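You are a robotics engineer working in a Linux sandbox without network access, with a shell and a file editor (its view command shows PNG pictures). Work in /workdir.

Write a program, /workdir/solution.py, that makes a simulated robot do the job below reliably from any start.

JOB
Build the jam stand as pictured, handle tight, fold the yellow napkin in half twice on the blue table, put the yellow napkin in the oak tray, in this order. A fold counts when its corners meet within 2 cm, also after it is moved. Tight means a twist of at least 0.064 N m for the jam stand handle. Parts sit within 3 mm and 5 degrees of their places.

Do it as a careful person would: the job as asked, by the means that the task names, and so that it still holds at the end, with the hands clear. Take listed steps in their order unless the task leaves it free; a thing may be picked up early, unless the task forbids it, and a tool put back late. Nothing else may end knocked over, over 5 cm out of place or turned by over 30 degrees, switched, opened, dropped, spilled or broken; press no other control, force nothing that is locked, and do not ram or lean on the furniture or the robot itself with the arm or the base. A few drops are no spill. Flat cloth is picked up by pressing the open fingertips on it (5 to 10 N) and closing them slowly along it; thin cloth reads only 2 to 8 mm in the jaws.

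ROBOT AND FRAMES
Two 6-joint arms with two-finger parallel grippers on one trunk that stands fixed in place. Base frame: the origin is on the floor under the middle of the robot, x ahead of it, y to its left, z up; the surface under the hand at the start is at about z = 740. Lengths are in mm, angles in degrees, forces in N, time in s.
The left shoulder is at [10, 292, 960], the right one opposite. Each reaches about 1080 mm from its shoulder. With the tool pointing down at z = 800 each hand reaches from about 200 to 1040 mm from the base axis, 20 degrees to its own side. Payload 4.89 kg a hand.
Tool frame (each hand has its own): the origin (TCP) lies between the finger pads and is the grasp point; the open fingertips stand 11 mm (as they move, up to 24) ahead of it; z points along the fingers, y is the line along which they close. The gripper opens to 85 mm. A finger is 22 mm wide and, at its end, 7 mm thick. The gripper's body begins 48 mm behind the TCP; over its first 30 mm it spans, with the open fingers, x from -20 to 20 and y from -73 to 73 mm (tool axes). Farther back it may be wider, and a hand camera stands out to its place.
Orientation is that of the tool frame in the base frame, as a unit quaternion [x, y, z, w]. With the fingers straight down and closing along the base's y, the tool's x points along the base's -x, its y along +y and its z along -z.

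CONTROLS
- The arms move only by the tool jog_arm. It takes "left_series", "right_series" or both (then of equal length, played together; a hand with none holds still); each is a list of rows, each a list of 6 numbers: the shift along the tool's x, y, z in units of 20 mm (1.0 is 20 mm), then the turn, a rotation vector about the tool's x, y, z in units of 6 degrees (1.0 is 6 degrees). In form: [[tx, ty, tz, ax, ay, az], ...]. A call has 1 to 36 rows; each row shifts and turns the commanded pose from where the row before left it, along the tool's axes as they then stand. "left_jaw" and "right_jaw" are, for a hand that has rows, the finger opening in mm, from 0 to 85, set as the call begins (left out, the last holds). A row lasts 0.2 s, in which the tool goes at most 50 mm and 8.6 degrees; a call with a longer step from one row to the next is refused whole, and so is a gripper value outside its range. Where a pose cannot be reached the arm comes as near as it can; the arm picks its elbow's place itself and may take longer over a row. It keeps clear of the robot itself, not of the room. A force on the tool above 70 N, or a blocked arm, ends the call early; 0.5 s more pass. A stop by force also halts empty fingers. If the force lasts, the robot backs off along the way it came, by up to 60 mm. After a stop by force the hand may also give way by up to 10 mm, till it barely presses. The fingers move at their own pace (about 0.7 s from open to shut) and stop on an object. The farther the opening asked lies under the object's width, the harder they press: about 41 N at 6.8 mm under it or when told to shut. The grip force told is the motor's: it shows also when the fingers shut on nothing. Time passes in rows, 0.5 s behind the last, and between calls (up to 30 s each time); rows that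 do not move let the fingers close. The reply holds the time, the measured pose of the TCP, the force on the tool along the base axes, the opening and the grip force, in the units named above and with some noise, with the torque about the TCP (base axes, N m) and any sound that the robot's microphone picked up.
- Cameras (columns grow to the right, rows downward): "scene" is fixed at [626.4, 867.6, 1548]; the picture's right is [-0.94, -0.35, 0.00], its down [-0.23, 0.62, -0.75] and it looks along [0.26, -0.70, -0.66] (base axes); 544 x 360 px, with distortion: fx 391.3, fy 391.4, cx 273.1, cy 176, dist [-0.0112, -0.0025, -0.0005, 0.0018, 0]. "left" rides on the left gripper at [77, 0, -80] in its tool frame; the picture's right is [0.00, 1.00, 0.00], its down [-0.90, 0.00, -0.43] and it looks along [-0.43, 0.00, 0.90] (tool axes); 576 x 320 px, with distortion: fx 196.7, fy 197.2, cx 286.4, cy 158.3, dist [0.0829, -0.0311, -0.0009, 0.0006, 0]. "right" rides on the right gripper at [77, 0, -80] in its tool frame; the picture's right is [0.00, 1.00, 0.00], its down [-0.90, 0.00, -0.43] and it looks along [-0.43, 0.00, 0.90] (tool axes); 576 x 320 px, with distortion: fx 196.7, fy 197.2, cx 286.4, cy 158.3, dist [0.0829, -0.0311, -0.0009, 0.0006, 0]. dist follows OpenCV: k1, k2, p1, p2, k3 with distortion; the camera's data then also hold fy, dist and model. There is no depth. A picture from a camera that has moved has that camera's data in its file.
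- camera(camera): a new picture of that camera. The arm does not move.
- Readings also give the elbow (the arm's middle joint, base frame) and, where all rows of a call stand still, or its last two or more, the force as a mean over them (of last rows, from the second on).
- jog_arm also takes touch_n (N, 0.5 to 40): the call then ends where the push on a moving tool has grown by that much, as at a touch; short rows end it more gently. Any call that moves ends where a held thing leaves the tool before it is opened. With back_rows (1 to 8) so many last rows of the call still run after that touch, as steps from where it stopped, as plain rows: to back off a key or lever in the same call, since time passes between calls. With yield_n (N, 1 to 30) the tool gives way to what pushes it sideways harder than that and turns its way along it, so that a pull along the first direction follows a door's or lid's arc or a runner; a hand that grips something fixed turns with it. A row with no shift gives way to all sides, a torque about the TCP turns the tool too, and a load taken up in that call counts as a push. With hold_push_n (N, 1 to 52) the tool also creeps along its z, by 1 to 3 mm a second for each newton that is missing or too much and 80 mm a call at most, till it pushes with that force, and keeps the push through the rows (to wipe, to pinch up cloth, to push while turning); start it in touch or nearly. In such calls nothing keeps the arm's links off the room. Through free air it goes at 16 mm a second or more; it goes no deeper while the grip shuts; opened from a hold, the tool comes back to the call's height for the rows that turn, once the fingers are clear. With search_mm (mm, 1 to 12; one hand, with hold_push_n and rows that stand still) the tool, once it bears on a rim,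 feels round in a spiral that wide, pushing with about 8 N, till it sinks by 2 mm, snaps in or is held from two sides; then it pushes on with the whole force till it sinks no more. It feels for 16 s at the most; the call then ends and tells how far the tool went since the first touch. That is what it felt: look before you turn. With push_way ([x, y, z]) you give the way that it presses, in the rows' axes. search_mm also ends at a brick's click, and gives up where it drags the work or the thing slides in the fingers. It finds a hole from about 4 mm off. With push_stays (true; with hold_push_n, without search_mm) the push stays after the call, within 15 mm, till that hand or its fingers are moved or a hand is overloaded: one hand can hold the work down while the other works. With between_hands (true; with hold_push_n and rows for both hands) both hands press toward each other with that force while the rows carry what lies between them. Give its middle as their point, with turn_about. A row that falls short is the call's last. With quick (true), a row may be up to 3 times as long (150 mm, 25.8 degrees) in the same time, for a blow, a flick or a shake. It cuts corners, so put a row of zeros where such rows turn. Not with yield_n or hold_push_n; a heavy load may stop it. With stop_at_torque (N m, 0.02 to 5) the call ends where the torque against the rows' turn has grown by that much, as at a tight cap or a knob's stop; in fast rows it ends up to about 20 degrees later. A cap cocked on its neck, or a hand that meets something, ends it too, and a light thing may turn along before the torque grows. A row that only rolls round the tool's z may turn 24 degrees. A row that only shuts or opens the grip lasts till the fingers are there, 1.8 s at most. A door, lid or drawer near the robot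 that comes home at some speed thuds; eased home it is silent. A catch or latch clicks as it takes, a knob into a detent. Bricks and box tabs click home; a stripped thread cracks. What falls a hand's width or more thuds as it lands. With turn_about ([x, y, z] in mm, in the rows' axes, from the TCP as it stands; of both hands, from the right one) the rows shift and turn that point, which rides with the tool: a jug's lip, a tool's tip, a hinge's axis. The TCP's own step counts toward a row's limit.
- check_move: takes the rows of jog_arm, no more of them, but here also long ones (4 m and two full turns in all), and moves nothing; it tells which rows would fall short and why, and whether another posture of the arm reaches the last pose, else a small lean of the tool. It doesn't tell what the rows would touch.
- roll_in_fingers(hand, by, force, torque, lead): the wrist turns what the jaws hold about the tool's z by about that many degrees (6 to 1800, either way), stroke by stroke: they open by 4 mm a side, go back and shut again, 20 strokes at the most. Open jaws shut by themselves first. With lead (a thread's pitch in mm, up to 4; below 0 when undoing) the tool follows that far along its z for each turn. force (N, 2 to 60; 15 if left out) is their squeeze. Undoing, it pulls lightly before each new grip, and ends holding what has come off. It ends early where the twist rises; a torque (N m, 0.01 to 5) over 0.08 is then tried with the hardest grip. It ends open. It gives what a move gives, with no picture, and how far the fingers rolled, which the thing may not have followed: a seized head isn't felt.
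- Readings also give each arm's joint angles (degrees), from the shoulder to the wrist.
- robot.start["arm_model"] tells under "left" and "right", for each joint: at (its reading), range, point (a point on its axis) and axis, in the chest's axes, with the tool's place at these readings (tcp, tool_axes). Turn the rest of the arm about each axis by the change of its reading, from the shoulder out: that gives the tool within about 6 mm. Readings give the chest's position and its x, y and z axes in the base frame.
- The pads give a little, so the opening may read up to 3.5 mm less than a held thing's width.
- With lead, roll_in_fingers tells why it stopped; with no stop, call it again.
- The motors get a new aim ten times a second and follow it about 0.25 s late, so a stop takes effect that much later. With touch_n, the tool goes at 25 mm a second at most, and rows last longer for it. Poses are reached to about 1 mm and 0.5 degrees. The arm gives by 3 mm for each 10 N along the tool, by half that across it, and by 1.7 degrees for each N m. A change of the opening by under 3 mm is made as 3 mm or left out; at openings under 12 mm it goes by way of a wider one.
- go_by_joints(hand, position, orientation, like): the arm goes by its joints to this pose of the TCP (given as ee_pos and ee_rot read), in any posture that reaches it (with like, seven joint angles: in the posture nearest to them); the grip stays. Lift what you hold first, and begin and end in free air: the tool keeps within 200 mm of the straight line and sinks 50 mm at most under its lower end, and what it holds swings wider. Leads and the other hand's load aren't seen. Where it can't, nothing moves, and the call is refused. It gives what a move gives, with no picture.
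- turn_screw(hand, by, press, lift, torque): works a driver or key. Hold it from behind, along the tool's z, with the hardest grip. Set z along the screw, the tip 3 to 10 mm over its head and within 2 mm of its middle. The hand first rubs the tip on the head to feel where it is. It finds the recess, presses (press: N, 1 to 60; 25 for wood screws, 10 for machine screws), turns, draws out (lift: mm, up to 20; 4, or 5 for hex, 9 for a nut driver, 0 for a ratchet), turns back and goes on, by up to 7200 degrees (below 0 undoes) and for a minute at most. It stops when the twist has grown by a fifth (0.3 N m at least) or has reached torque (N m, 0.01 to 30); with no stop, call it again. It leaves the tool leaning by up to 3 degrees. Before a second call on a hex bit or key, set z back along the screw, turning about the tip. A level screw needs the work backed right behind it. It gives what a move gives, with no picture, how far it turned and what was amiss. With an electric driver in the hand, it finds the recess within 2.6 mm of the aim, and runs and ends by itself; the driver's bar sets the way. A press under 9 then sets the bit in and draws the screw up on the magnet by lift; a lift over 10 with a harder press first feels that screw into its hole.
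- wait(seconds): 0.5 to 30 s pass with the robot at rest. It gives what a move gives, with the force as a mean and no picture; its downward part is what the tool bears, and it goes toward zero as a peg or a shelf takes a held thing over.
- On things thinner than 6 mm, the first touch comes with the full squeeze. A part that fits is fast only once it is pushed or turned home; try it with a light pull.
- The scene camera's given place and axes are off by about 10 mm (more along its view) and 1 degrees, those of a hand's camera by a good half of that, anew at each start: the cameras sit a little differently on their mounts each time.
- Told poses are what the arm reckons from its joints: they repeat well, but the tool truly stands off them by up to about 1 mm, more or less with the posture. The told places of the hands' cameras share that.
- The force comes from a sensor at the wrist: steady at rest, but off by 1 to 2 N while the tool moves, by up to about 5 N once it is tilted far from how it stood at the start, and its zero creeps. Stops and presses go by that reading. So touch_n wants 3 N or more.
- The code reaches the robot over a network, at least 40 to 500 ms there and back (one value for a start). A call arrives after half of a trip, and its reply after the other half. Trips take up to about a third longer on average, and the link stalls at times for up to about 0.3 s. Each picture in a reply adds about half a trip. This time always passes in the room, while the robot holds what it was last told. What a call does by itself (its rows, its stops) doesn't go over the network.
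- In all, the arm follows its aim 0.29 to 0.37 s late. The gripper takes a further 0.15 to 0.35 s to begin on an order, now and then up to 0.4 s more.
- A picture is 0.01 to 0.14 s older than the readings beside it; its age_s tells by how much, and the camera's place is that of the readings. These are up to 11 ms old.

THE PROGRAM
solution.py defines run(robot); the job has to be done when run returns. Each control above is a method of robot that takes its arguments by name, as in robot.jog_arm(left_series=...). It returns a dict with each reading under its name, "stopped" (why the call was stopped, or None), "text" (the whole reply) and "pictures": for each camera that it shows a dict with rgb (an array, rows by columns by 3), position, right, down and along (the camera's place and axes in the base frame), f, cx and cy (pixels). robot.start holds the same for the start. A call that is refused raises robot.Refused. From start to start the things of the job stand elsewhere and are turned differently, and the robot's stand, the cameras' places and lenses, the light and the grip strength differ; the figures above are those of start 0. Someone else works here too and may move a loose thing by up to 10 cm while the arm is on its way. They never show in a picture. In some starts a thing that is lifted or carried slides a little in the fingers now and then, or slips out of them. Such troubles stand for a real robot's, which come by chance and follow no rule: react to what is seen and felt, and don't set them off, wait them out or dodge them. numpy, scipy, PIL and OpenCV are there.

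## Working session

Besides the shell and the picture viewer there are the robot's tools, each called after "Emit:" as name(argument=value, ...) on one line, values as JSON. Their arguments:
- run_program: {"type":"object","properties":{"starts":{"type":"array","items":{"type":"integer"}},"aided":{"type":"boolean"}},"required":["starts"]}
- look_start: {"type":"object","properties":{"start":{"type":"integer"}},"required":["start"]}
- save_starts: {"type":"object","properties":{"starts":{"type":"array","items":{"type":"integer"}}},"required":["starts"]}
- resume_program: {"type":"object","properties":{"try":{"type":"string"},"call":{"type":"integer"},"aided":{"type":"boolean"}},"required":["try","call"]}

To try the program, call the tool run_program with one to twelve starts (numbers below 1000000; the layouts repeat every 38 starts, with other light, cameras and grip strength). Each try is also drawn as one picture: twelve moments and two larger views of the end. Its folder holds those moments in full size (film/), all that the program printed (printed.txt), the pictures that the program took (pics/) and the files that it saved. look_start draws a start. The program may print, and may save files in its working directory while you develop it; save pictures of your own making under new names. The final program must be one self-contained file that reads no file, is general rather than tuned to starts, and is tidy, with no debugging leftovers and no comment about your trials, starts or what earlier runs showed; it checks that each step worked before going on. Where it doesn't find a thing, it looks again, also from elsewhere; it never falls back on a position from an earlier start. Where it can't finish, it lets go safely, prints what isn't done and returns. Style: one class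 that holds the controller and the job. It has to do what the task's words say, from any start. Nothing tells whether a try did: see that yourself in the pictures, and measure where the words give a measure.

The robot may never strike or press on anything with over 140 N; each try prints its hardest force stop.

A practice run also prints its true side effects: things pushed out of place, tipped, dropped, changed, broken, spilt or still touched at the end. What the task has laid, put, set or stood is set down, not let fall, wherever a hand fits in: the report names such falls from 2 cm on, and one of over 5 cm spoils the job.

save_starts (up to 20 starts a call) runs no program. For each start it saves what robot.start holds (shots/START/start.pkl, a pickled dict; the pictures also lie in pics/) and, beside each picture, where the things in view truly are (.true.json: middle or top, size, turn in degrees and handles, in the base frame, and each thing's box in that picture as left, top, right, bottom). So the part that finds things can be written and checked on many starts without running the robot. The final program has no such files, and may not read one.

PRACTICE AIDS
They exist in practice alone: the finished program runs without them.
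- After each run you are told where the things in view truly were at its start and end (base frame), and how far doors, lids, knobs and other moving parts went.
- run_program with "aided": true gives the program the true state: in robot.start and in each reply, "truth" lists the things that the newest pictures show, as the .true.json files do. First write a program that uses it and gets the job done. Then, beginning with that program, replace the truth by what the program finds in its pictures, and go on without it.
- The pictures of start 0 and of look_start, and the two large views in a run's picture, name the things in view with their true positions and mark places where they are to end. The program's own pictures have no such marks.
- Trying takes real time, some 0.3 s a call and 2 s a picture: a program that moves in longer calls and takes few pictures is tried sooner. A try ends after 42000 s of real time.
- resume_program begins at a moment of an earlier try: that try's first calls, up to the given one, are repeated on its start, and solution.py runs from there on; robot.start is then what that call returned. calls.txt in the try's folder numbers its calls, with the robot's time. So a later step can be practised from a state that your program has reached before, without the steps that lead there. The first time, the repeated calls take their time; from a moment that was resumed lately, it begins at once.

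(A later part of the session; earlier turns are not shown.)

```bash
cd /workdir; cat src/c_move.py src/d_find.py
```

```text
    # ---- Moving ----

    def pose(self, hand):
        return np.array(self.reply[hand + '_ee_pos']), Rotation.from_quat(self.reply[hand + '_ee_rot']).as_matrix()

    def width(self, hand):
        return self.reply[hand + '_width']

    def wrench(self, hand):
        return np.array([self.reply[hand + '_force'], self.reply[hand + '_torque']])

    @staticmethod
    def tip(opening):
        """How far the fingertips stand ahead of the TCP."""
        return np.interp(opening, [0, 20, 40, 60, 85], [24.5, 24, 22.5, 19, 11])

    def by_tips(self, point, R, opening=0):
        """The pose that puts the middle between the fingertips at a point."""
        return np.asarray(point, float) - self.tip(opening) * R[:, 2], R

    def send(self, control, hands, **arguments):
        """Calls a control and notes the poses from which the next rows start: those measured, less the arm's give."""
        try:
            self.reply = control(**arguments)
        except self.robot.Refused as refusal:
            raise self.Hitch(str(refusal))
        pressing = self.reply['stopped'] or 'touch_n' in arguments or 'hold_push_n' in arguments
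        for hand in hands:
            p, R = self.pose(hand)
            load, way = (self.wrench(hand) - self.idle_wrench[hand])[0], p - self.aim[hand][0]
            if not pressing and (np.linalg.norm(load) < 6 or np.linalg.norm(way) > 20):
                self.idle_wrench[hand] = self.wrench(hand)
            force, torque = self.wrench(hand) - self.idle_wrench[hand]
            self.aim[hand] = p - R @ (force @ R * GIVE), turn_by(-TWIST_GIVE * torque) @ R

    def jog(self, rows, jaw, **options):
        """Plays rows. Tells whether a touch that was asked for ended them; any other stop is a hitch."""
        for hand in rows:
            if jaw is not None:
                options[hand + '_jaw'] = jaw
        for first in range(0, max(map(len, rows.values())), 36):
            series = {hand + '_series': rows[hand][first:first + 36] for hand in rows}
            self.send(self.robot.jog_arm, rows, **series, **options)
            stop = self.reply['stopped']
            if stop and 'touch_n' in options and 'changed by as much' in stop:
                return True
            if stop:
                raise self.Hitch(stop)
        return False

    def move(self, ways, jaw=None, step=40.0, pause=0, **options):
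        """Moves hands together along straight lines through their lists of poses, pausing so many rows at each."""
        rows, now = {hand: [] for hand in ways}, dict(self.aim)
        for poses in zip(*ways.values()):
            legs = {}
            for hand, (p, R) in zip(ways, poses):
                start, S = now[hand]
                now[hand] = np.asarray(p, float), S if R is None else R
                legs[hand] = S, now[hand][0] - start, Rotation.from_matrix(S.T @ now[hand][1]).as_rotvec(degrees=True)
            count = 1 + int(max(max(np.linalg.norm(shift) / step, np.linalg.norm(turn) / 8)
                                for _, shift, turn in legs.values()))
            for hand, (S, shift, turn) in legs.items():
                for k in range(count):
                    R = S @ turn_by(turn * k / count)
                    rows[hand].append((np.r_[shift @ R / 20, turn / 6] / count).tolist())
                rows[hand] += [STILL] * pause
        if self.jog({hand: rows[hand] + [STILL] * (not pause) for hand in ways}, jaw, **options):
            return True
        for hand in ways:
            p, R = self.pose(hand)
            if np.linalg.norm(p - now[hand][0]) > 10 or askew(R, now[hand][1]) > 6:
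                raise self.Hitch(f'the {hand} hand did not get to its aim')
        return False

    def go(self, hand, p, R=None, **options):
        return self.move({hand: [(p, R)]}, **options)

    def stay(self, hands, jaw=None, rows=3, **options):
        self.jog({hand: [STILL] * rows for hand in hands}, jaw, **options)

    def joints(self, hand, p, R):
        """The six angles with which an arm takes a pose in its usual posture, or None."""
        model, joints = self.robot.start['arm_model'][hand], [0, 1, 3, 4, 5, 6]
        chest = np.array(self.robot.start['chest axes']).T
        p, R = (p - np.array(self.robot.start['chest position'])) @ chest, chest.T @ R
        home = np.array(model['at'])[joints]
        angles = home + (0, 0, 0, 0, 0, np.degrees(np.arctan2(R[0, 1] + R[1, 0], R[1, 1] - R[0, 0])))
        for _ in range(60):
            turn, shift, points, axes = np.eye(3), np.zeros(3), [], []
            for k, angle in zip(joints, angles - home):
                point, joint = np.array(model['point'][k]), spin(model['axis'][k], angle)
                points.append(turn @ point + shift)
                axes.append(turn @ unit(model['axis'][k]))
                turn, shift = turn @ joint, shift + turn @ (point - joint @ point)
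            tcp, tool = turn @ model['tcp'] + shift, turn @ np.array(model['tool_axes']).T
            error = np.r_[(p - tcp) / 200, Rotation.from_matrix(R @ tool.T).as_rotvec()]
            if abs(error).max() < 2e-3:
                return np.r_[angles[:5], wrap(angles[5], 360)]
            rates = np.vstack([np.cross(axes, tcp - points).T / 200, np.transpose(axes)])
            change = rates.T @ np.linalg.solve(rates @ rates.T + 1e-3 * np.eye(6), error)
            angles += np.degrees(change * min(1, 0.4 / abs(change).max()))
            angles[2] = max(angles[2], 2)
        return None

    def reaches(self, hand, p, R, bend=15):
        """Whether an arm can take a pose with its elbow still bent and its wrist clear of its stops."""
        angles = self.joints(hand, p, R)
        return (angles is not None and angles[2] > bend
                and -60 < angles[3] < 268 and 20 < angles[4] < 160 and abs(angles[5]) < 168)

    def room(self, poses, opening, but=None):
        """For each pose, the least gap between the hand, with what it holds, and the things on the table."""
        half, tip = opening / 2, self.tip(opening)
        finger = [(half + 2, tip - 9, 10), (half + 9, -8, 12), (half + 12, -30, 15), (half / 2 + 32, -55, 20)]
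        wrist = [(0, 0, -68, 20), (0, 0, -100, 42), (0, 0, -135, 45), (0, 0, -190, 45), (80, 0, -95, 30)]
        balls = np.array([(0, side * y, z, radius) for side in (1, -1) for y, z, radius in finger] + wrist)
        if self.held:
            corners = np.vstack(self.held_bodies(np.zeros(3), np.eye(3)))[::3]
            balls = np.vstack([balls, np.c_[corners, np.zeros(len(corners))]])
        posts = [(0, 0, 0, 0)]
        for name, place in self.things():
            if but is None or apart(place, but) > 8:
                for body in SHAPES[name].bodies:
                    low, high = body.min(0), body.max(0)
                    radius = (high - low)[:2].min() / 2
                    posts += [np.r_[shifted(place, np.r_[at, high[2]])[:3], radius]
                              for at in np.linspace(low[:2] + radius, high[:2] - radius, 5)]
        posts = np.array(posts)
        gaps = np.array([p + balls[:, :3] @ R.T for p, R in poses])[:, :, None] - posts[:, :3]
        aside = np.maximum(np.linalg.norm(gaps[..., :2], axis=3) - posts[:, 3], 0)
        return (np.hypot(aside, np.maximum(gaps[..., 2], 0)) - balls[:, 3, None]).min((1, 2))

    def drawn_in(self, hand, p, R, bend):
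        """A position, or a nearer one if that is beyond the arm's reach."""
        nearer = (p - (back, 0, 0) for back in range(0, 120, 12))
        return next((point for point in nearer if self.reaches(hand, point, R, bend)), p)

    def raised(self, hand, p, R, z):
        return p if p[2] >= z else self.drawn_in(hand, np.r_[p[:2], z], R, 10)

    def route(self, p, R, opening):
        """The lowest way of the right hand to a pose that passes everything: up, across or round, and down."""
        start, S = self.aim['right']
        roll, last = self.reply['right_joint angles'][6], self.joints('right', p, R)
        turns = [S, R]
        if last is not None and abs(last[5] - roll) > 140:
            turns.insert(1, rz(last[0] - (roll + last[5]) / 2) @ DOWN)
        blend = Slerp(np.linspace(0, 1, len(turns)), Rotation.from_matrix(turns))(np.linspace(0, 1, 26)).as_matrix()
        last_gap = np.clip(self.room([(p, R)], opening)[0] - 3, 5, 20)
        for z in np.arange(min(start[2], p[2], 1000), 1020, 12):
            a, b = self.raised('right', start, S, z), self.raised('right', p, R, z)
            halfway = self.drawn_in('right', (a + b) / 2, blend[13], 10 + askew(S, R) / 8)
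            for detour in (0, 0.25, -0.25, 0.45, -0.45) if self.held else (0,):
                middle = halfway + detour * np.cross(UP, b - a)
                way = np.linspace([a, middle], [middle, b], 13, axis=1).reshape(-1, 3)
                gaps = np.minimum(last_gap + np.linalg.norm(way - p, axis=1) / 4, 20)
                if (self.room(zip(way, blend), opening) > gaps).all() and (
                        not detour or (middle[:2] > (660, -540)).all() and self.reaches('right', middle, blend[13])):
                    return [(a, S), (middle, blend[13]), (b, R), (p, R)]
        return [(a, S), (halfway, blend[13]), (b, R), (p, R)]

    def travel(self, p, R, jaw=None):
        way = self.route(p, R, max(self.width('right'), jaw or 0))
        self.move({'right': way}, jaw, *((30, 2) if self.held else (40, 1)))

    def overlook(self, hand, point, distance, roll=0):
        """A pose whose camera has a point in the middle of the part of its picture that the fingers leave free."""
        for lean in range(-8, 40, 4):
            R = rx(roll) @ ry(-lean) @ DOWN
            p = np.asarray(point[:3], float) - R @ (CAMERA + distance * ry(-8)[:, 2])
            if self.reaches(hand, p, R, 25):
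                break
        return p, R

    def park(self, hand):
        return [(np.array([580, SIDE[hand] * 330, 1040]), DOWN)]

    # ---- Knowing where things are ----

    def calibrate(self, hand):
        """Finds how a hand's camera truly sits, from six views of the napkin's check."""
        side, other = SIDE[hand], HANDS[hand == 'left']
        self.move({other: self.park(other), hand: [((740, side * 60, 1000), DOWN)]}, jaw=85)
        for _ in range(3):
            views = [self.look(hand)]
            napkin = self.cloth(views, (830, 0))
            if napkin is None:
                self.go(hand, self.aim[hand][0] + (0, side * 150, 0))
                continue
            for offset, yaw, pitch in (((-115, 30, 120), 0, -25), ((-45, 70, 130), 75, -10), ((-85, 90, 180), 75, 15),
                                       ((-105, 50, 120), 0, 15), ((-75, 10, 140), -75, 25)):
                self.go(hand, napkin.centre + np.multiply(offset, (1, side, 1)), rz(-side * yaw) @ ry(pitch) @ DOWN)
                views.append(self.look(hand))
            self.go(hand, napkin.centre + (-95, side * 60, 260), DOWN)
            error = self.solve_mounting(views, napkin.centre)
            if error is not None:
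                self.mounting[hand] = error
                return views
        raise self.Hitch(f'the {hand} camera could not be calibrated on the napkin')

    def things(self):
        """Shapes and places of all parts that are known to be on the table."""
        return [thing for name, places in self.loose.items() for place in places
                for thing in [(name, place)] + self.riding(name, place)]

    def riding(self, name, place):
        return [(rider, shifted(place, offset)) for rider, offset in self.riders.get(name, ())]

    def lacking(self, part):
        """How many parts of a kind are neither known to be in a seat nor to be loose on the table."""
        seated = [name for riders in self.riders.values() for name, _ in riders]
        return PARTS[part] - seated.count(part) - sum(len(self.loose[form]) for form in FORMS[part])

    def held_bodies(self, p, R):
        return [p + (self.held.foot + body @ self.held.axes.T) @ R.T for body in SHAPES[self.held.name].bodies]

    def refine(self, view, name, guess, **options):
        """Fits a thing in a view, minding whatever may stand in front of it."""
        level = guess[2] + SHAPES[name].level
        others = [(other, place) for other, places in self.loose.items() if other != name for place in places]
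        others += [rider for other, place in others + [(name, guess)] for rider in self.riding(other, place)]
        hidden = [body for other, place in others if other != name or apart(place, guess) > 12
                  for body in self.placed(SHAPES[other].bodies, place) if body[:, 2].max() > level + 8]
        if self.held:
            hidden += self.held_bodies(*self.pose('right'))
        guesses = [guess]
        if name.startswith('lying'):
            guesses = [shifted(guess, (slide, 0, 0)) + (0, 0, 0, turn) for turn in (0, 180) for slide in (0, -8, 8)]
        elif name == 'spoon':
            guesses = [guess + (0, 0, 0, turn) for turn in range(0, 360, 45)]
        fits = [self.fit(view, name, start, hidden, **options) for start in guesses]
        place, sight, match = max(fits, key=lambda found: found[2])
        if name in ('lying marmalade', 'lying raspberry'):
            place[3] += 180 * self.foot_first(view, name, place)
        place[3] = wrap(place[3], SHAPES[name].period or 360)
        return place, sight, match

    def foot_first(self, view, name, place):
        """Whether a lying pot is the other way round: the empty glass above its jam shows by a faint tint."""
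        this, other = (self.cover(view, self.placed(SHAPES[name].bodies, place + (0, 0, 0, turn))) & view.free
                       for turn in (0, 180))
        tints = [np.median(np.r_[view.contrasts['tint'][end], 0]) for end in (this & ~other, other & ~this)]
        return tints[1] > tints[0]

    def search(self, view, name, centre, reach):
        """The things of a shape that a view shows clearly: how clearly, the shape and the place."""
        found, least = [], 0.55 if name == 'base' and self.riders['base'] else 1
        for guess, score in self.candidates(view, name, np.asarray(centre), reach):
            place, sight, match = self.refine(view, name, guess)
            if sight > 0.5 * least and match > 0.6 and score * match > 0.45 * least:
                found.append((score * match, name, place))
        return sorted(found, key=lambda thing: -thing[0])

    def note_seated(self, view, carrier, seat):
        """Counts a part as being in a seat of the base or the block if a view shows it there."""
        name, due = seat[0], shifted(self.loose[carrier][0], seat[1])
        place, sight, match = self.refine(view, name, due, play=(10, 10, 0, 10))
        clear, near = (0.42, 6) if name in ('handle', 'spoon') else (0.68, 4.5)
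        if sight > 0.3 and match > clear and apart(place, due) < near:
            self.riders[carrier].append(seat)

    def find_more(self, view, part, centre):
        """Looks for what is lacking of a kind of part, in its seats and then on the table."""
        for carrier, seats in SEATS.items():
            for seat in seats:
                if seat[0] == part and self.lacking(part) and self.loose[carrier] and seat not in self.riders[carrier]:
                    self.note_seated(view, carrier, seat)
        found = [thing for form in FORMS[part] if self.lacking(part) for thing in self.search(view, form, centre, 290)]
        for _, form, place in sorted(found, key=lambda thing: -thing[0]):
            if self.lacking(part) and all(part not in other or apart(place, at) > 35 for other, at in self.things()):
                self.loose[form].append(place)

    def survey(self, first):
        """Looks over the parts, from one lookout after another, until each is found where it now is."""
        for x, y in LOOKOUTS[first:] + LOOKOUTS[:first]:
            self.travel(*self.overlook('right', (x, y, TABLE), 360), jaw=85)
            view = self.look('right')
            for name, places in self.loose.items():
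                fits = [(old,) + self.refine(view, name, old) for old in places]
                places[:] = [old if sight < 0.5 else new for old, new, sight, match in fits
                             if sight < 0.3 or match > 0.55]
            for part in filter(self.lacking, PARTS):
                self.find_more(view, part, (x + 60, y))
            if not any(map(self.lacking, PARTS)):
                return
        raise self.Hitch('not found: ' + ', '.join(filter(self.lacking, PARTS)))

    def confirm(self, name, index=0, view=None):
        """Takes a close look at a loose thing just before acting on it.

        Too little of the base is in sight from close by to follow it, so its place is only checked and corrected.
        """
        old, view = self.loose[name][index], view or self.look('right')
        if name == 'base':
            place, sight, match = self.refine(view, name, old, play=(6, 6, 0, 3), reach=3)
            there = match > 0.62 and apart(place, old) < 4
            place = old + wrap(place - old, 180) * sight / (sight + 0.5)
        else:
            place, sight, match = self.refine(view, name, old)
            there = match > 0.5
        if sight < 0.08 or not there:
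            raise self.Hitch(f'the {name} is no longer where it was')
        self.loose[name][index] = place
        return place

    def stance(self, carrier, offset):
        """Looks straight down on the spoon in a hole: its slant, and the angle by which its bowl is turned."""
        due = shifted(self.loose[carrier][0], offset)
        camera = CAMERA + self.mounting['right'][:3] @ CAMERA_AXES * (1, 1, 0)
        poses = [(due[:3] + 226 * UP - R @ camera, R) for R in (rz(due[3] + yaw) @ DOWN for yaw in (0, 45, 90))]
        self.travel(*next((pose for pose in poses if self.reaches('right', *pose)), poses[-1]), jaw=85)
        view = self.look('right')
        due = shifted(self.confirm(carrier, view=view), offset)
        place = self.bowl(view, due, 'glow' if carrier == 'base' else 'tint')
        turned, lean = wrap(place[3] - due[3], 360), np.degrees(apart(place, due) / SHAPES['spoon'].level)
        return spin(np.cross(UP, (place - due)[:3]), lean) if lean > 2.4 else np.eye(3), turned * (abs(turned) > 3.5)
```

```bash
cd /workdir; cat src/e_stand.py
```

```text
    # ---- Taking and setting parts ----

    def grip(self, name, foot, axes, width, source):
        """Shuts the right hand on a part and notes how the part sits in it."""
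        self.stay(['right'], jaw=max(width - 11, 0))
        if abs(self.width('right') - width) > 3:
            raise self.Hitch(f'the {name} is not in the jaws')
        p, R = self.pose('right')
        self.held = SimpleNamespace(name=name, foot=(foot - p) @ R * (1, 0, 1), axes=R.T @ axes,
                                    width=width, source=source, taken=(p, R))
        if source != 'block':
            self.loose[source].sort(key=lambda place: apart(place, p))
            del self.loose[source][0]

    def check_held(self):
        if abs(self.width('right') - self.held.width) > 3.5:
            raise self.Hitch(f'the {self.held.name} has slipped out')

    def release(self):
        """Opens the right hand and draws it back from the part."""
        held, self.held = self.held, None
        self.stay(['right'], jaw=held.width + 14)
        p, R = self.aim['right']
        self.go('right', p - 60 * (R[:, 2] if R[2, 2] > -0.8 else -UP), step=20)

    def take_standing(self, name, yaws, source, offset=(0, 0, 0), slant=np.eye(3)):
        """Takes a standing part from above, with whichever of the yaws leaves the hand most room."""
        height, opening, width = GRIPS[name]
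        index = int(np.argmin([place[0] for place in self.loose[source]]))
        before = shifted(self.loose[source][index], offset)
        grip = before[:3] + height * slant[:, 2]
        for lean in range(0, 40, 3):
            tool = ry(-lean) @ DOWN
            choices = [slant @ rz(yaw) for yaw in yaws
                       if self.reaches('right', np.r_[grip[:2], max(960, grip[2] + 150)], slant @ rz(yaw) @ tool, 8)]
            if choices:
                break
        else:
            raise self.Hitch(f'the {name} is out of reach')
        room = self.room([(grip, axes @ tool) for axes in choices], opening, but=before)
        axes = choices[np.argmax(np.minimum(room, 14) - np.arange(len(choices)) / 10)]
        self.travel(grip + 60 * UP, axes @ tool, jaw=opening)
        place = shifted(self.confirm(source, index), offset)
        axes = rz(wrap(place[3] - before[3], 180)) @ axes
        self.come_down(place[:3] + (height + lean / 6) * axes[:, 2], axes @ tool, opening)
        self.grip(name, place[:3], axes, width, source)
        self.go('right', self.aim['right'][0] + 22 * axes[:, 2], step=8)

    def come_down(self, p, R, opening):
        """Lowers the open right hand round a standing part."""
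        if self.move({'right': [(p + 52 * UP, R), (p, R)]}, opening, step=5, touch_n=6):
            raise self.Hitch('the fingers met something on their way down')

    def lying_grip(self, name, place):
        """The best way to take a lying part. It is direct if the part can be stood up in that grip."""
        part, plans = LYING[name], []
        along = rz(place[3]) @ ry(-part.slope)[:, 0]
        point = place[:3] + part.height * UP + (part.grip - part.middle) * along
        indirect = [(pitch, flip) for pitch in (63, 76, 90, 104, 117) for flip in (0, 180)]
        for roll in range(-44, 45, 2):
            down = spin(along, roll) @ unit(along * along[2] - UP)
            axes = np.c_[down, np.cross(along, down), along]
            for pitch, flip in [(part.pitch, 0)] + indirect:
                R, direct = axes @ ry(-pitch) @ DOWN @ rz(flip), (pitch, flip) == (part.pitch, 0)
                if direct:
                    cost = abs(roll) + 40 * (abs(roll) > 26)
                else:
                    cost = abs(roll) + 22 + abs(pitch - 90) / 3 + askew(R, self.aim['right'][1]) / 20
                plans.append(SimpleNamespace(point=point, R=R, axes=axes, roll=roll, direct=direct, cost=cost))
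        room = np.min([self.room([(point - back * plan.R[:, 2], plan.R) for plan in plans], part.width + 11, but=place)
                       for back in (15, 55, 95)], 0)
        for k in np.argsort([plan.cost for plan in plans] + 8 * np.maximum(4 - room, 0)):
            if all(self.reaches('right', point - back * plans[k].R[:, 2], plans[k].R, 12) for back in (15, 95)):
                return plans[k]
        raise self.Hitch(f'the {name} is out of reach')

    def take_lying(self, name):
        """Takes a lying part so that it can be stood up. Where that can't be done as it lies,
        lays it down anew, nearer by and across the arm, and tells so by returning False."""
        source, part = 'lying ' + name, LYING[name]
        plan = self.lying_grip(name, self.loose[source][0])
        for _ in range(3):
            self.travel(plan.point - 95 * plan.R[:, 2], plan.R, jaw=max(60, part.width + 20))
            plan = self.lying_grip(name, self.confirm(source))
            if askew(plan.R, self.aim['right'][1]) < 25:
                break
        else:
            raise self.Hitch(f'the {name} does not lie still')
        point, R, axes = plan.point, plan.R, plan.axes
        self.move({'right': [(point - 85 * R[:, 2], R), (point - (40 + part.width / 2) * R[:, 2], R)]},
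                  jaw=1.1 * part.width + 10, step=15)
        self.go('right', point - 8 * R[:, 2], R, step=2.5, touch_n=4)
        if abs(plan.roll) > 14:
            self.stay(['right'], jaw=part.width + 4)
            self.go('right', point - 8 * R[:, 2], R, step=2, touch_n=3)
        p, R = self.pose('right')
        x, z = np.linalg.solve(np.array([UP, axes[:, 2]]) @ R[:, ::2], [point[2] - p[2], (point - p) @ axes[:, 2]])
        if z > self.tip(part.width) + 2:
            raise self.Hitch(f'the fingers did not get round the {name}')
        turn = wrap(-90 - self.loose[source][0][3], 360)
        self.grip(name, p + R @ (x, 0, z) - part.grip * axes[:, 2], R @ plan.R.T @ axes, part.width, source)
        self.go('right', p - 50 * R[:, 2], R, step=15)
        if not plan.direct:
            self.put_aside([rz(turn + more) @ R for more in (0, -30, 30, -60, 60, -90, 90, 180)])
        return plan.direct

    def put_aside(self, turns):
        """Sets the held part down where the table is free, with the hand in the first of some turns that will do."""
        spots = []
        for rank, R in enumerate(turns):
            z = TABLE - np.vstack(self.held_bodies(np.zeros(3), R))[:, 2].min()
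            next_grip = R @ self.held.axes @ ry(-LYING[self.held.name].pitch) @ DOWN
            points = np.mgrid[740:1010:20, -540:-200:25, z:z + 1].reshape(3, -1).T
            rooms = np.min([self.room([(p, S) for p in points], self.held.width + 14) for S in (R, next_grip)], 0)
            spots += [(min(room, 22) - apart(p, self.aim['right'][0]) / 25 - 6 * rank, p, R, next_grip)
                      for p, room in zip(points, rooms)]
        p, R = next(((p, R) for _, p, R, S in sorted(spots, key=lambda spot: -spot[0])
                     if self.reaches('right', p + 40 * UP, R)
                     and self.reaches('right', p - 60 * S[:, 2] - (25, 0, 0), S)), self.held.taken)
        self.travel(p + 25 * UP, R)
        if self.touch_down(p, R, 18, 10) > 8:
            raise self.Hitch(f'the {self.held.name} does not come down on its foot')
        self.release()

    def holding_at(self, place, yaw):
        """The pose of the right hand that stands the held part upright at a place."""
        R = rz(yaw) @ self.held.axes.T
        return place[:3] - R @ self.held.foot, R

    def bring(self, offset, yaw, hover):
        """Carries the held part to above its seat, looks at the base again and gives the pose that seats it."""
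        self.check_held()
        for _ in range(2):
            base = self.loose['base'][0]
            p, R = self.holding_at(shifted(base, offset), base[3] + yaw)
            self.travel(p + hover, R)
            self.check_held()
            try:
                base = self.confirm('base')
                return self.holding_at(shifted(base, offset), base[3] + yaw)
            except self.Hitch:
                self.find_base_again()
        raise self.Hitch('the base does not stay in its place')

    def find_base_again(self):
        """Looks for the base from higher up, with the held part out of the way."""
        old = self.loose['base'][0]
        p, R = self.aim['right']
        self.go('right', self.raised('right', p, R, 1000))
        for shift in ((110, 0), (110, -100), (110, 100), (190, 0)):
            self.travel(np.r_[old[:2] + shift, 1020], DOWN)
            found = self.search(self.look('right'), 'base', old, 150)
            if found:
                self.loose['base'] = [found[0][2]]
                return
        raise self.Hitch('the base is not found')

    def touch_down(self, p, R, above, below):
        """Lowers the right hand past a pose until it bears on something. Tells how far above the pose that is."""
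        start = self.aim['right'][0]
        self.move({'right': [(np.r_[start[:2], max(start[2], p[2] + above)], None), (p + above * UP, R)]}, step=12)
        self.go('right', p - below * UP, R, step=2, touch_n=5)
        self.check_held()
        return self.pose('right')[0][2] - p[2]

    @staticmethod
    def likeliest(pokes, depth):
        """Where a seat most likely is, from the spots at which a part came down and the heights at which it stopped.

        A part drops in within less than a millimetre of its seat's middle, and dips a little within about two.
        """
        spots = np.mgrid[-8:8.1:0.2, -8:8.1:0.2].transpose(1, 2, 0)
        belief, rim = (1 + (spots ** 2).sum(2) / 5) ** -2.5, max(0.9 * depth, pokes[:, 2].max())
        for poke in pokes:
            off = np.linalg.norm(spots - poke[:2], axis=2)
            enters, dips = (1 / (1 + np.exp((off - reach) / blur)) for reach, blur in ((0.7, 0.12), (1.9, 0.35)))
            if poke[2] < rim - 0.78 * depth:
                belief *= enters + 0.001
            else:
                belief *= (1 - 0.95 * enters) * (dips + 0.02 if poke[2] < rim - 1 else 1 - 0.75 * dips)
        return spots.reshape(-1, 2)[gaussian_filter(belief, 2.5).argmax()]

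    def seat(self, p, R):
        """Lowers the held part into its seat, feeling round for that as long as it lands on the rim.

        Tells how far above the given pose it has come to rest.
        """
        depth, foot = DEPTHS[self.held.name], p + R @ self.held.foot
        spot, above, pokes = np.zeros(2), depth + 8, np.zeros((0, 3))
        for _ in range(18):
            height = self.touch_down(p + np.r_[spot, 0], R, above, 8)
            at, S = self.pose('right')
            slid = height - pokes[:, 2].max(initial=-depth)
            if slid > 2.5 and height - slid > 0.8 * depth and len(pokes) > 1:
                pokes[:, 2] += slid
            pokes = np.vstack([pokes, np.r_[(at + S @ self.held.foot - foot)[:2], height]])
            if height < max(0.45 * depth, pokes[:, 2].max() - 0.78 * depth):
                return height
            spot = self.likeliest(pokes, depth)
            above = max(pokes[:, 2].max() + 2.5, pokes[:, 2].min() + depth * (pokes[:, 2].min() < 0.75 * depth) + 1.5)
        raise self.Hitch(f'the {self.held.name} does not go into its seat')

    def put_back(self):
        """Sets down what the right hand still holds, where it was taken."""
        if self.held and abs(self.width('right') - self.held.width) < 3.5:
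            p, R = self.held.taken
            self.travel(p + 30 * UP, R)
            if self.held.source == 'block':
                self.seat(p, R)
            else:
                self.touch_down(p, R, 22, 6)
            self.release()

    def withdraw(self, hand):
        """Lets go of whatever a hand touches, and takes it up and away."""
        self.stay([hand], jaw=min(self.width(hand) + 14, 85))
        p, R = self.aim[hand]
        p = p - 40 * R[:, 2] + 10 * UP
        with suppress(self.Hitch):
            self.move({hand: [(p, R), (self.raised(hand, p, R, 1000), R)]}, step=25)
        p, R = self.park(hand)[0]
        self.send(self.robot.go_by_joints, [hand], hand=hand, position=p.tolist(),
                  orientation=Rotation.from_matrix(R).as_quat().tolist(),
                  like=list(self.robot.start[hand + '_joint angles']))

    def recover(self):
        """Frees both hands after a hitch and forgets where the loose parts were."""
        with suppress(self.Hitch):
            self.put_back()
        self.held = None
        for hand in HANDS:
            if np.linalg.norm(self.aim[hand][0] - self.park(hand)[0][0]) > 10:
                with suppress(self.Hitch):
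                    self.withdraw(hand)
        self.loose = {form: [] for form in self.loose}

    # ---- The jam stand ----

    def stand_handle(self):
        """Stands the handle on the start of the stud's thread."""
        if self.take_lying('handle'):
            p, R = self.bring((0, 0, BASE_TOP + THREAD), 5 - self.loose['base'][0][3], (-12, 0, 32))
            error = self.touch_down(p + (0, 14, -THREAD), R, 14, 12)
            if self.seat(p + error * UP, R) < -THREAD / 2:
                raise self.Hitch('the handle has come down beside its stud')
            self.release()
            self.riders['base'].append(SEATS['base'][0])

    def tighten_handle(self):
        """Screws the handle down by its knob while the left hand holds the base."""
        base = self.loose['base'][0]
        self.travel(base[:3] + 215 * UP, rz(30) @ DOWN, jaw=85)
        base = self.confirm('base')
        R = rz(-55) @ ry(-40) @ DOWN @ rz(-90)
        spot, via = shifted(base, (0, 50, RECESS_FLOOR))[:3], ((600, 60, 980), rz(20) @ DOWN)
        self.move({'left': [via, self.by_tips(spot + 90 * UP - 50 * R[:, 2], R), self.by_tips(spot + 22 * UP, R)]},
                  jaw=0)
        self.go('left', *self.by_tips(spot - 5 * UP, R), step=3, touch_n=4)
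        self.stay(['left'], hold_push_n=12, push_stays=True, push_way=(-UP @ R).tolist())
        self.go('right', base[:3] + (BASE_TOP + THREAD + KNOB_AT - 3) * UP, jaw=45, step=20)
        self.stay(['right'], jaw=25)
        if self.width('right') < 26:
            self.riders['base'].clear()
            raise self.Hitch('the handle is not standing on its stud')
        for _ in range(2):
            self.send(self.robot.roll_in_fingers, ['right'], hand='right', by=1440, force=15, torque=0.1, lead=1.0)
            if self.reply['stopped']:
                break
        if 'rose to the torque' not in (self.reply['stopped'] or ''):
            raise self.Hitch('the handle does not get tight')
        self.tight = True
        self.go('right', self.aim['right'][0] + 60 * UP, jaw=50, step=20)
        p = self.aim['left'][0]
        self.move({'left': [(p + 40 * UP, R), (p + 90 * UP - 50 * R[:, 2], R), via] + self.park('left')})

    def fit_part(self, name, offset):
        """Takes a pot, a lid or a spoon and sets it into its seat. A pot that has fallen over is only stood up."""
        if name == 'spoon' and self.riders['block']:
            yaw, rider = 0, min(self.riders['block'])
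            slant, turned = self.stance('block', rider[1])
            self.take_standing(name, [self.loose['block'][0][3] + wrap(turned, 180)], 'block', rider[1], slant)
            self.riders['block'].remove(rider)
        elif name == 'spoon':
            yaw = -self.loose['base'][0][3]
            if offset[0] > 0:
                raise self.Hitch('a fallen spoon can not be brought into the far hole')
            if not self.take_lying(name):
                return
        elif self.loose[name]:
            yaw = -90 * np.sign(offset[1])
            self.take_standing(name, yaw / 6 * np.array([3, 4, 2, 5, 1, 6, 0, -1, -2, -3, -4, -5, -6]), name)
        else:
            if self.take_lying(name):
                self.put_aside([rz(yaw) @ self.held.axes.T for yaw in (0, -25, 25)])
            return
        self.seat(*self.bring(offset, yaw, (DEPTHS[name] + 22) * UP))
        self.release()
        self.note_seated(self.look('right'), 'base', (name, offset))

    def straighten_spoon(self, offset):
        """Turns a seated spoon in its hole until its bowl is in line with the base.

        The bowl is taken by its faces, at its very top, where the shut fingers can pass the knob of the handle.
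        """
        for _ in range(4):
            off = self.stance('base', offset)[1]
            if not off:
                return
            top = shifted(self.loose['base'][0], np.add(offset, (2 * np.sign(offset[0]), 0, 129)))
            last = -90 * np.sign(off)
            p, R = top[:3], rz(top[3] + np.clip(last + off, -35, 35)) @ DOWN
            self.travel(p + 60 * UP, R, jaw=40)
            self.come_down(p, R, 40)
            self.stay(['right'], jaw=0)
            self.go('right', p, rz(top[3] + last) @ DOWN)
            self.stay(['right'], jaw=14)
            self.go('right', p + 60 * UP, step=20)
        raise self.Hitch('a spoon can not be set in line with the base')

    def build_stand(self):
        """Looks at the parts and does the next step of the leaflet, until every part is seen in its seat."""
        self.calibrate('right')
        hitches = 0
        for _ in range(32):
            try:
                self.survey(first=max(hitches - 1, 0))
                empty = [seat for seat in SEATS['base'] if seat not in self.riders['base']]
                if not empty:
                    for _, offset in SEATS['base'][-2:]:
                        self.straighten_spoon(offset)
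                    return
                if empty[0][0] == 'handle':
                    self.stand_handle()
                elif not self.tight:
                    self.tighten_handle()
                else:
                    self.fit_part(*empty[0])
                hitches = 0
            except self.Hitch:
                hitches += 1
                if hitches == len(LOOKOUTS):
                    raise
                self.recover()
        raise self.Hitch('its parts do not come together')
```

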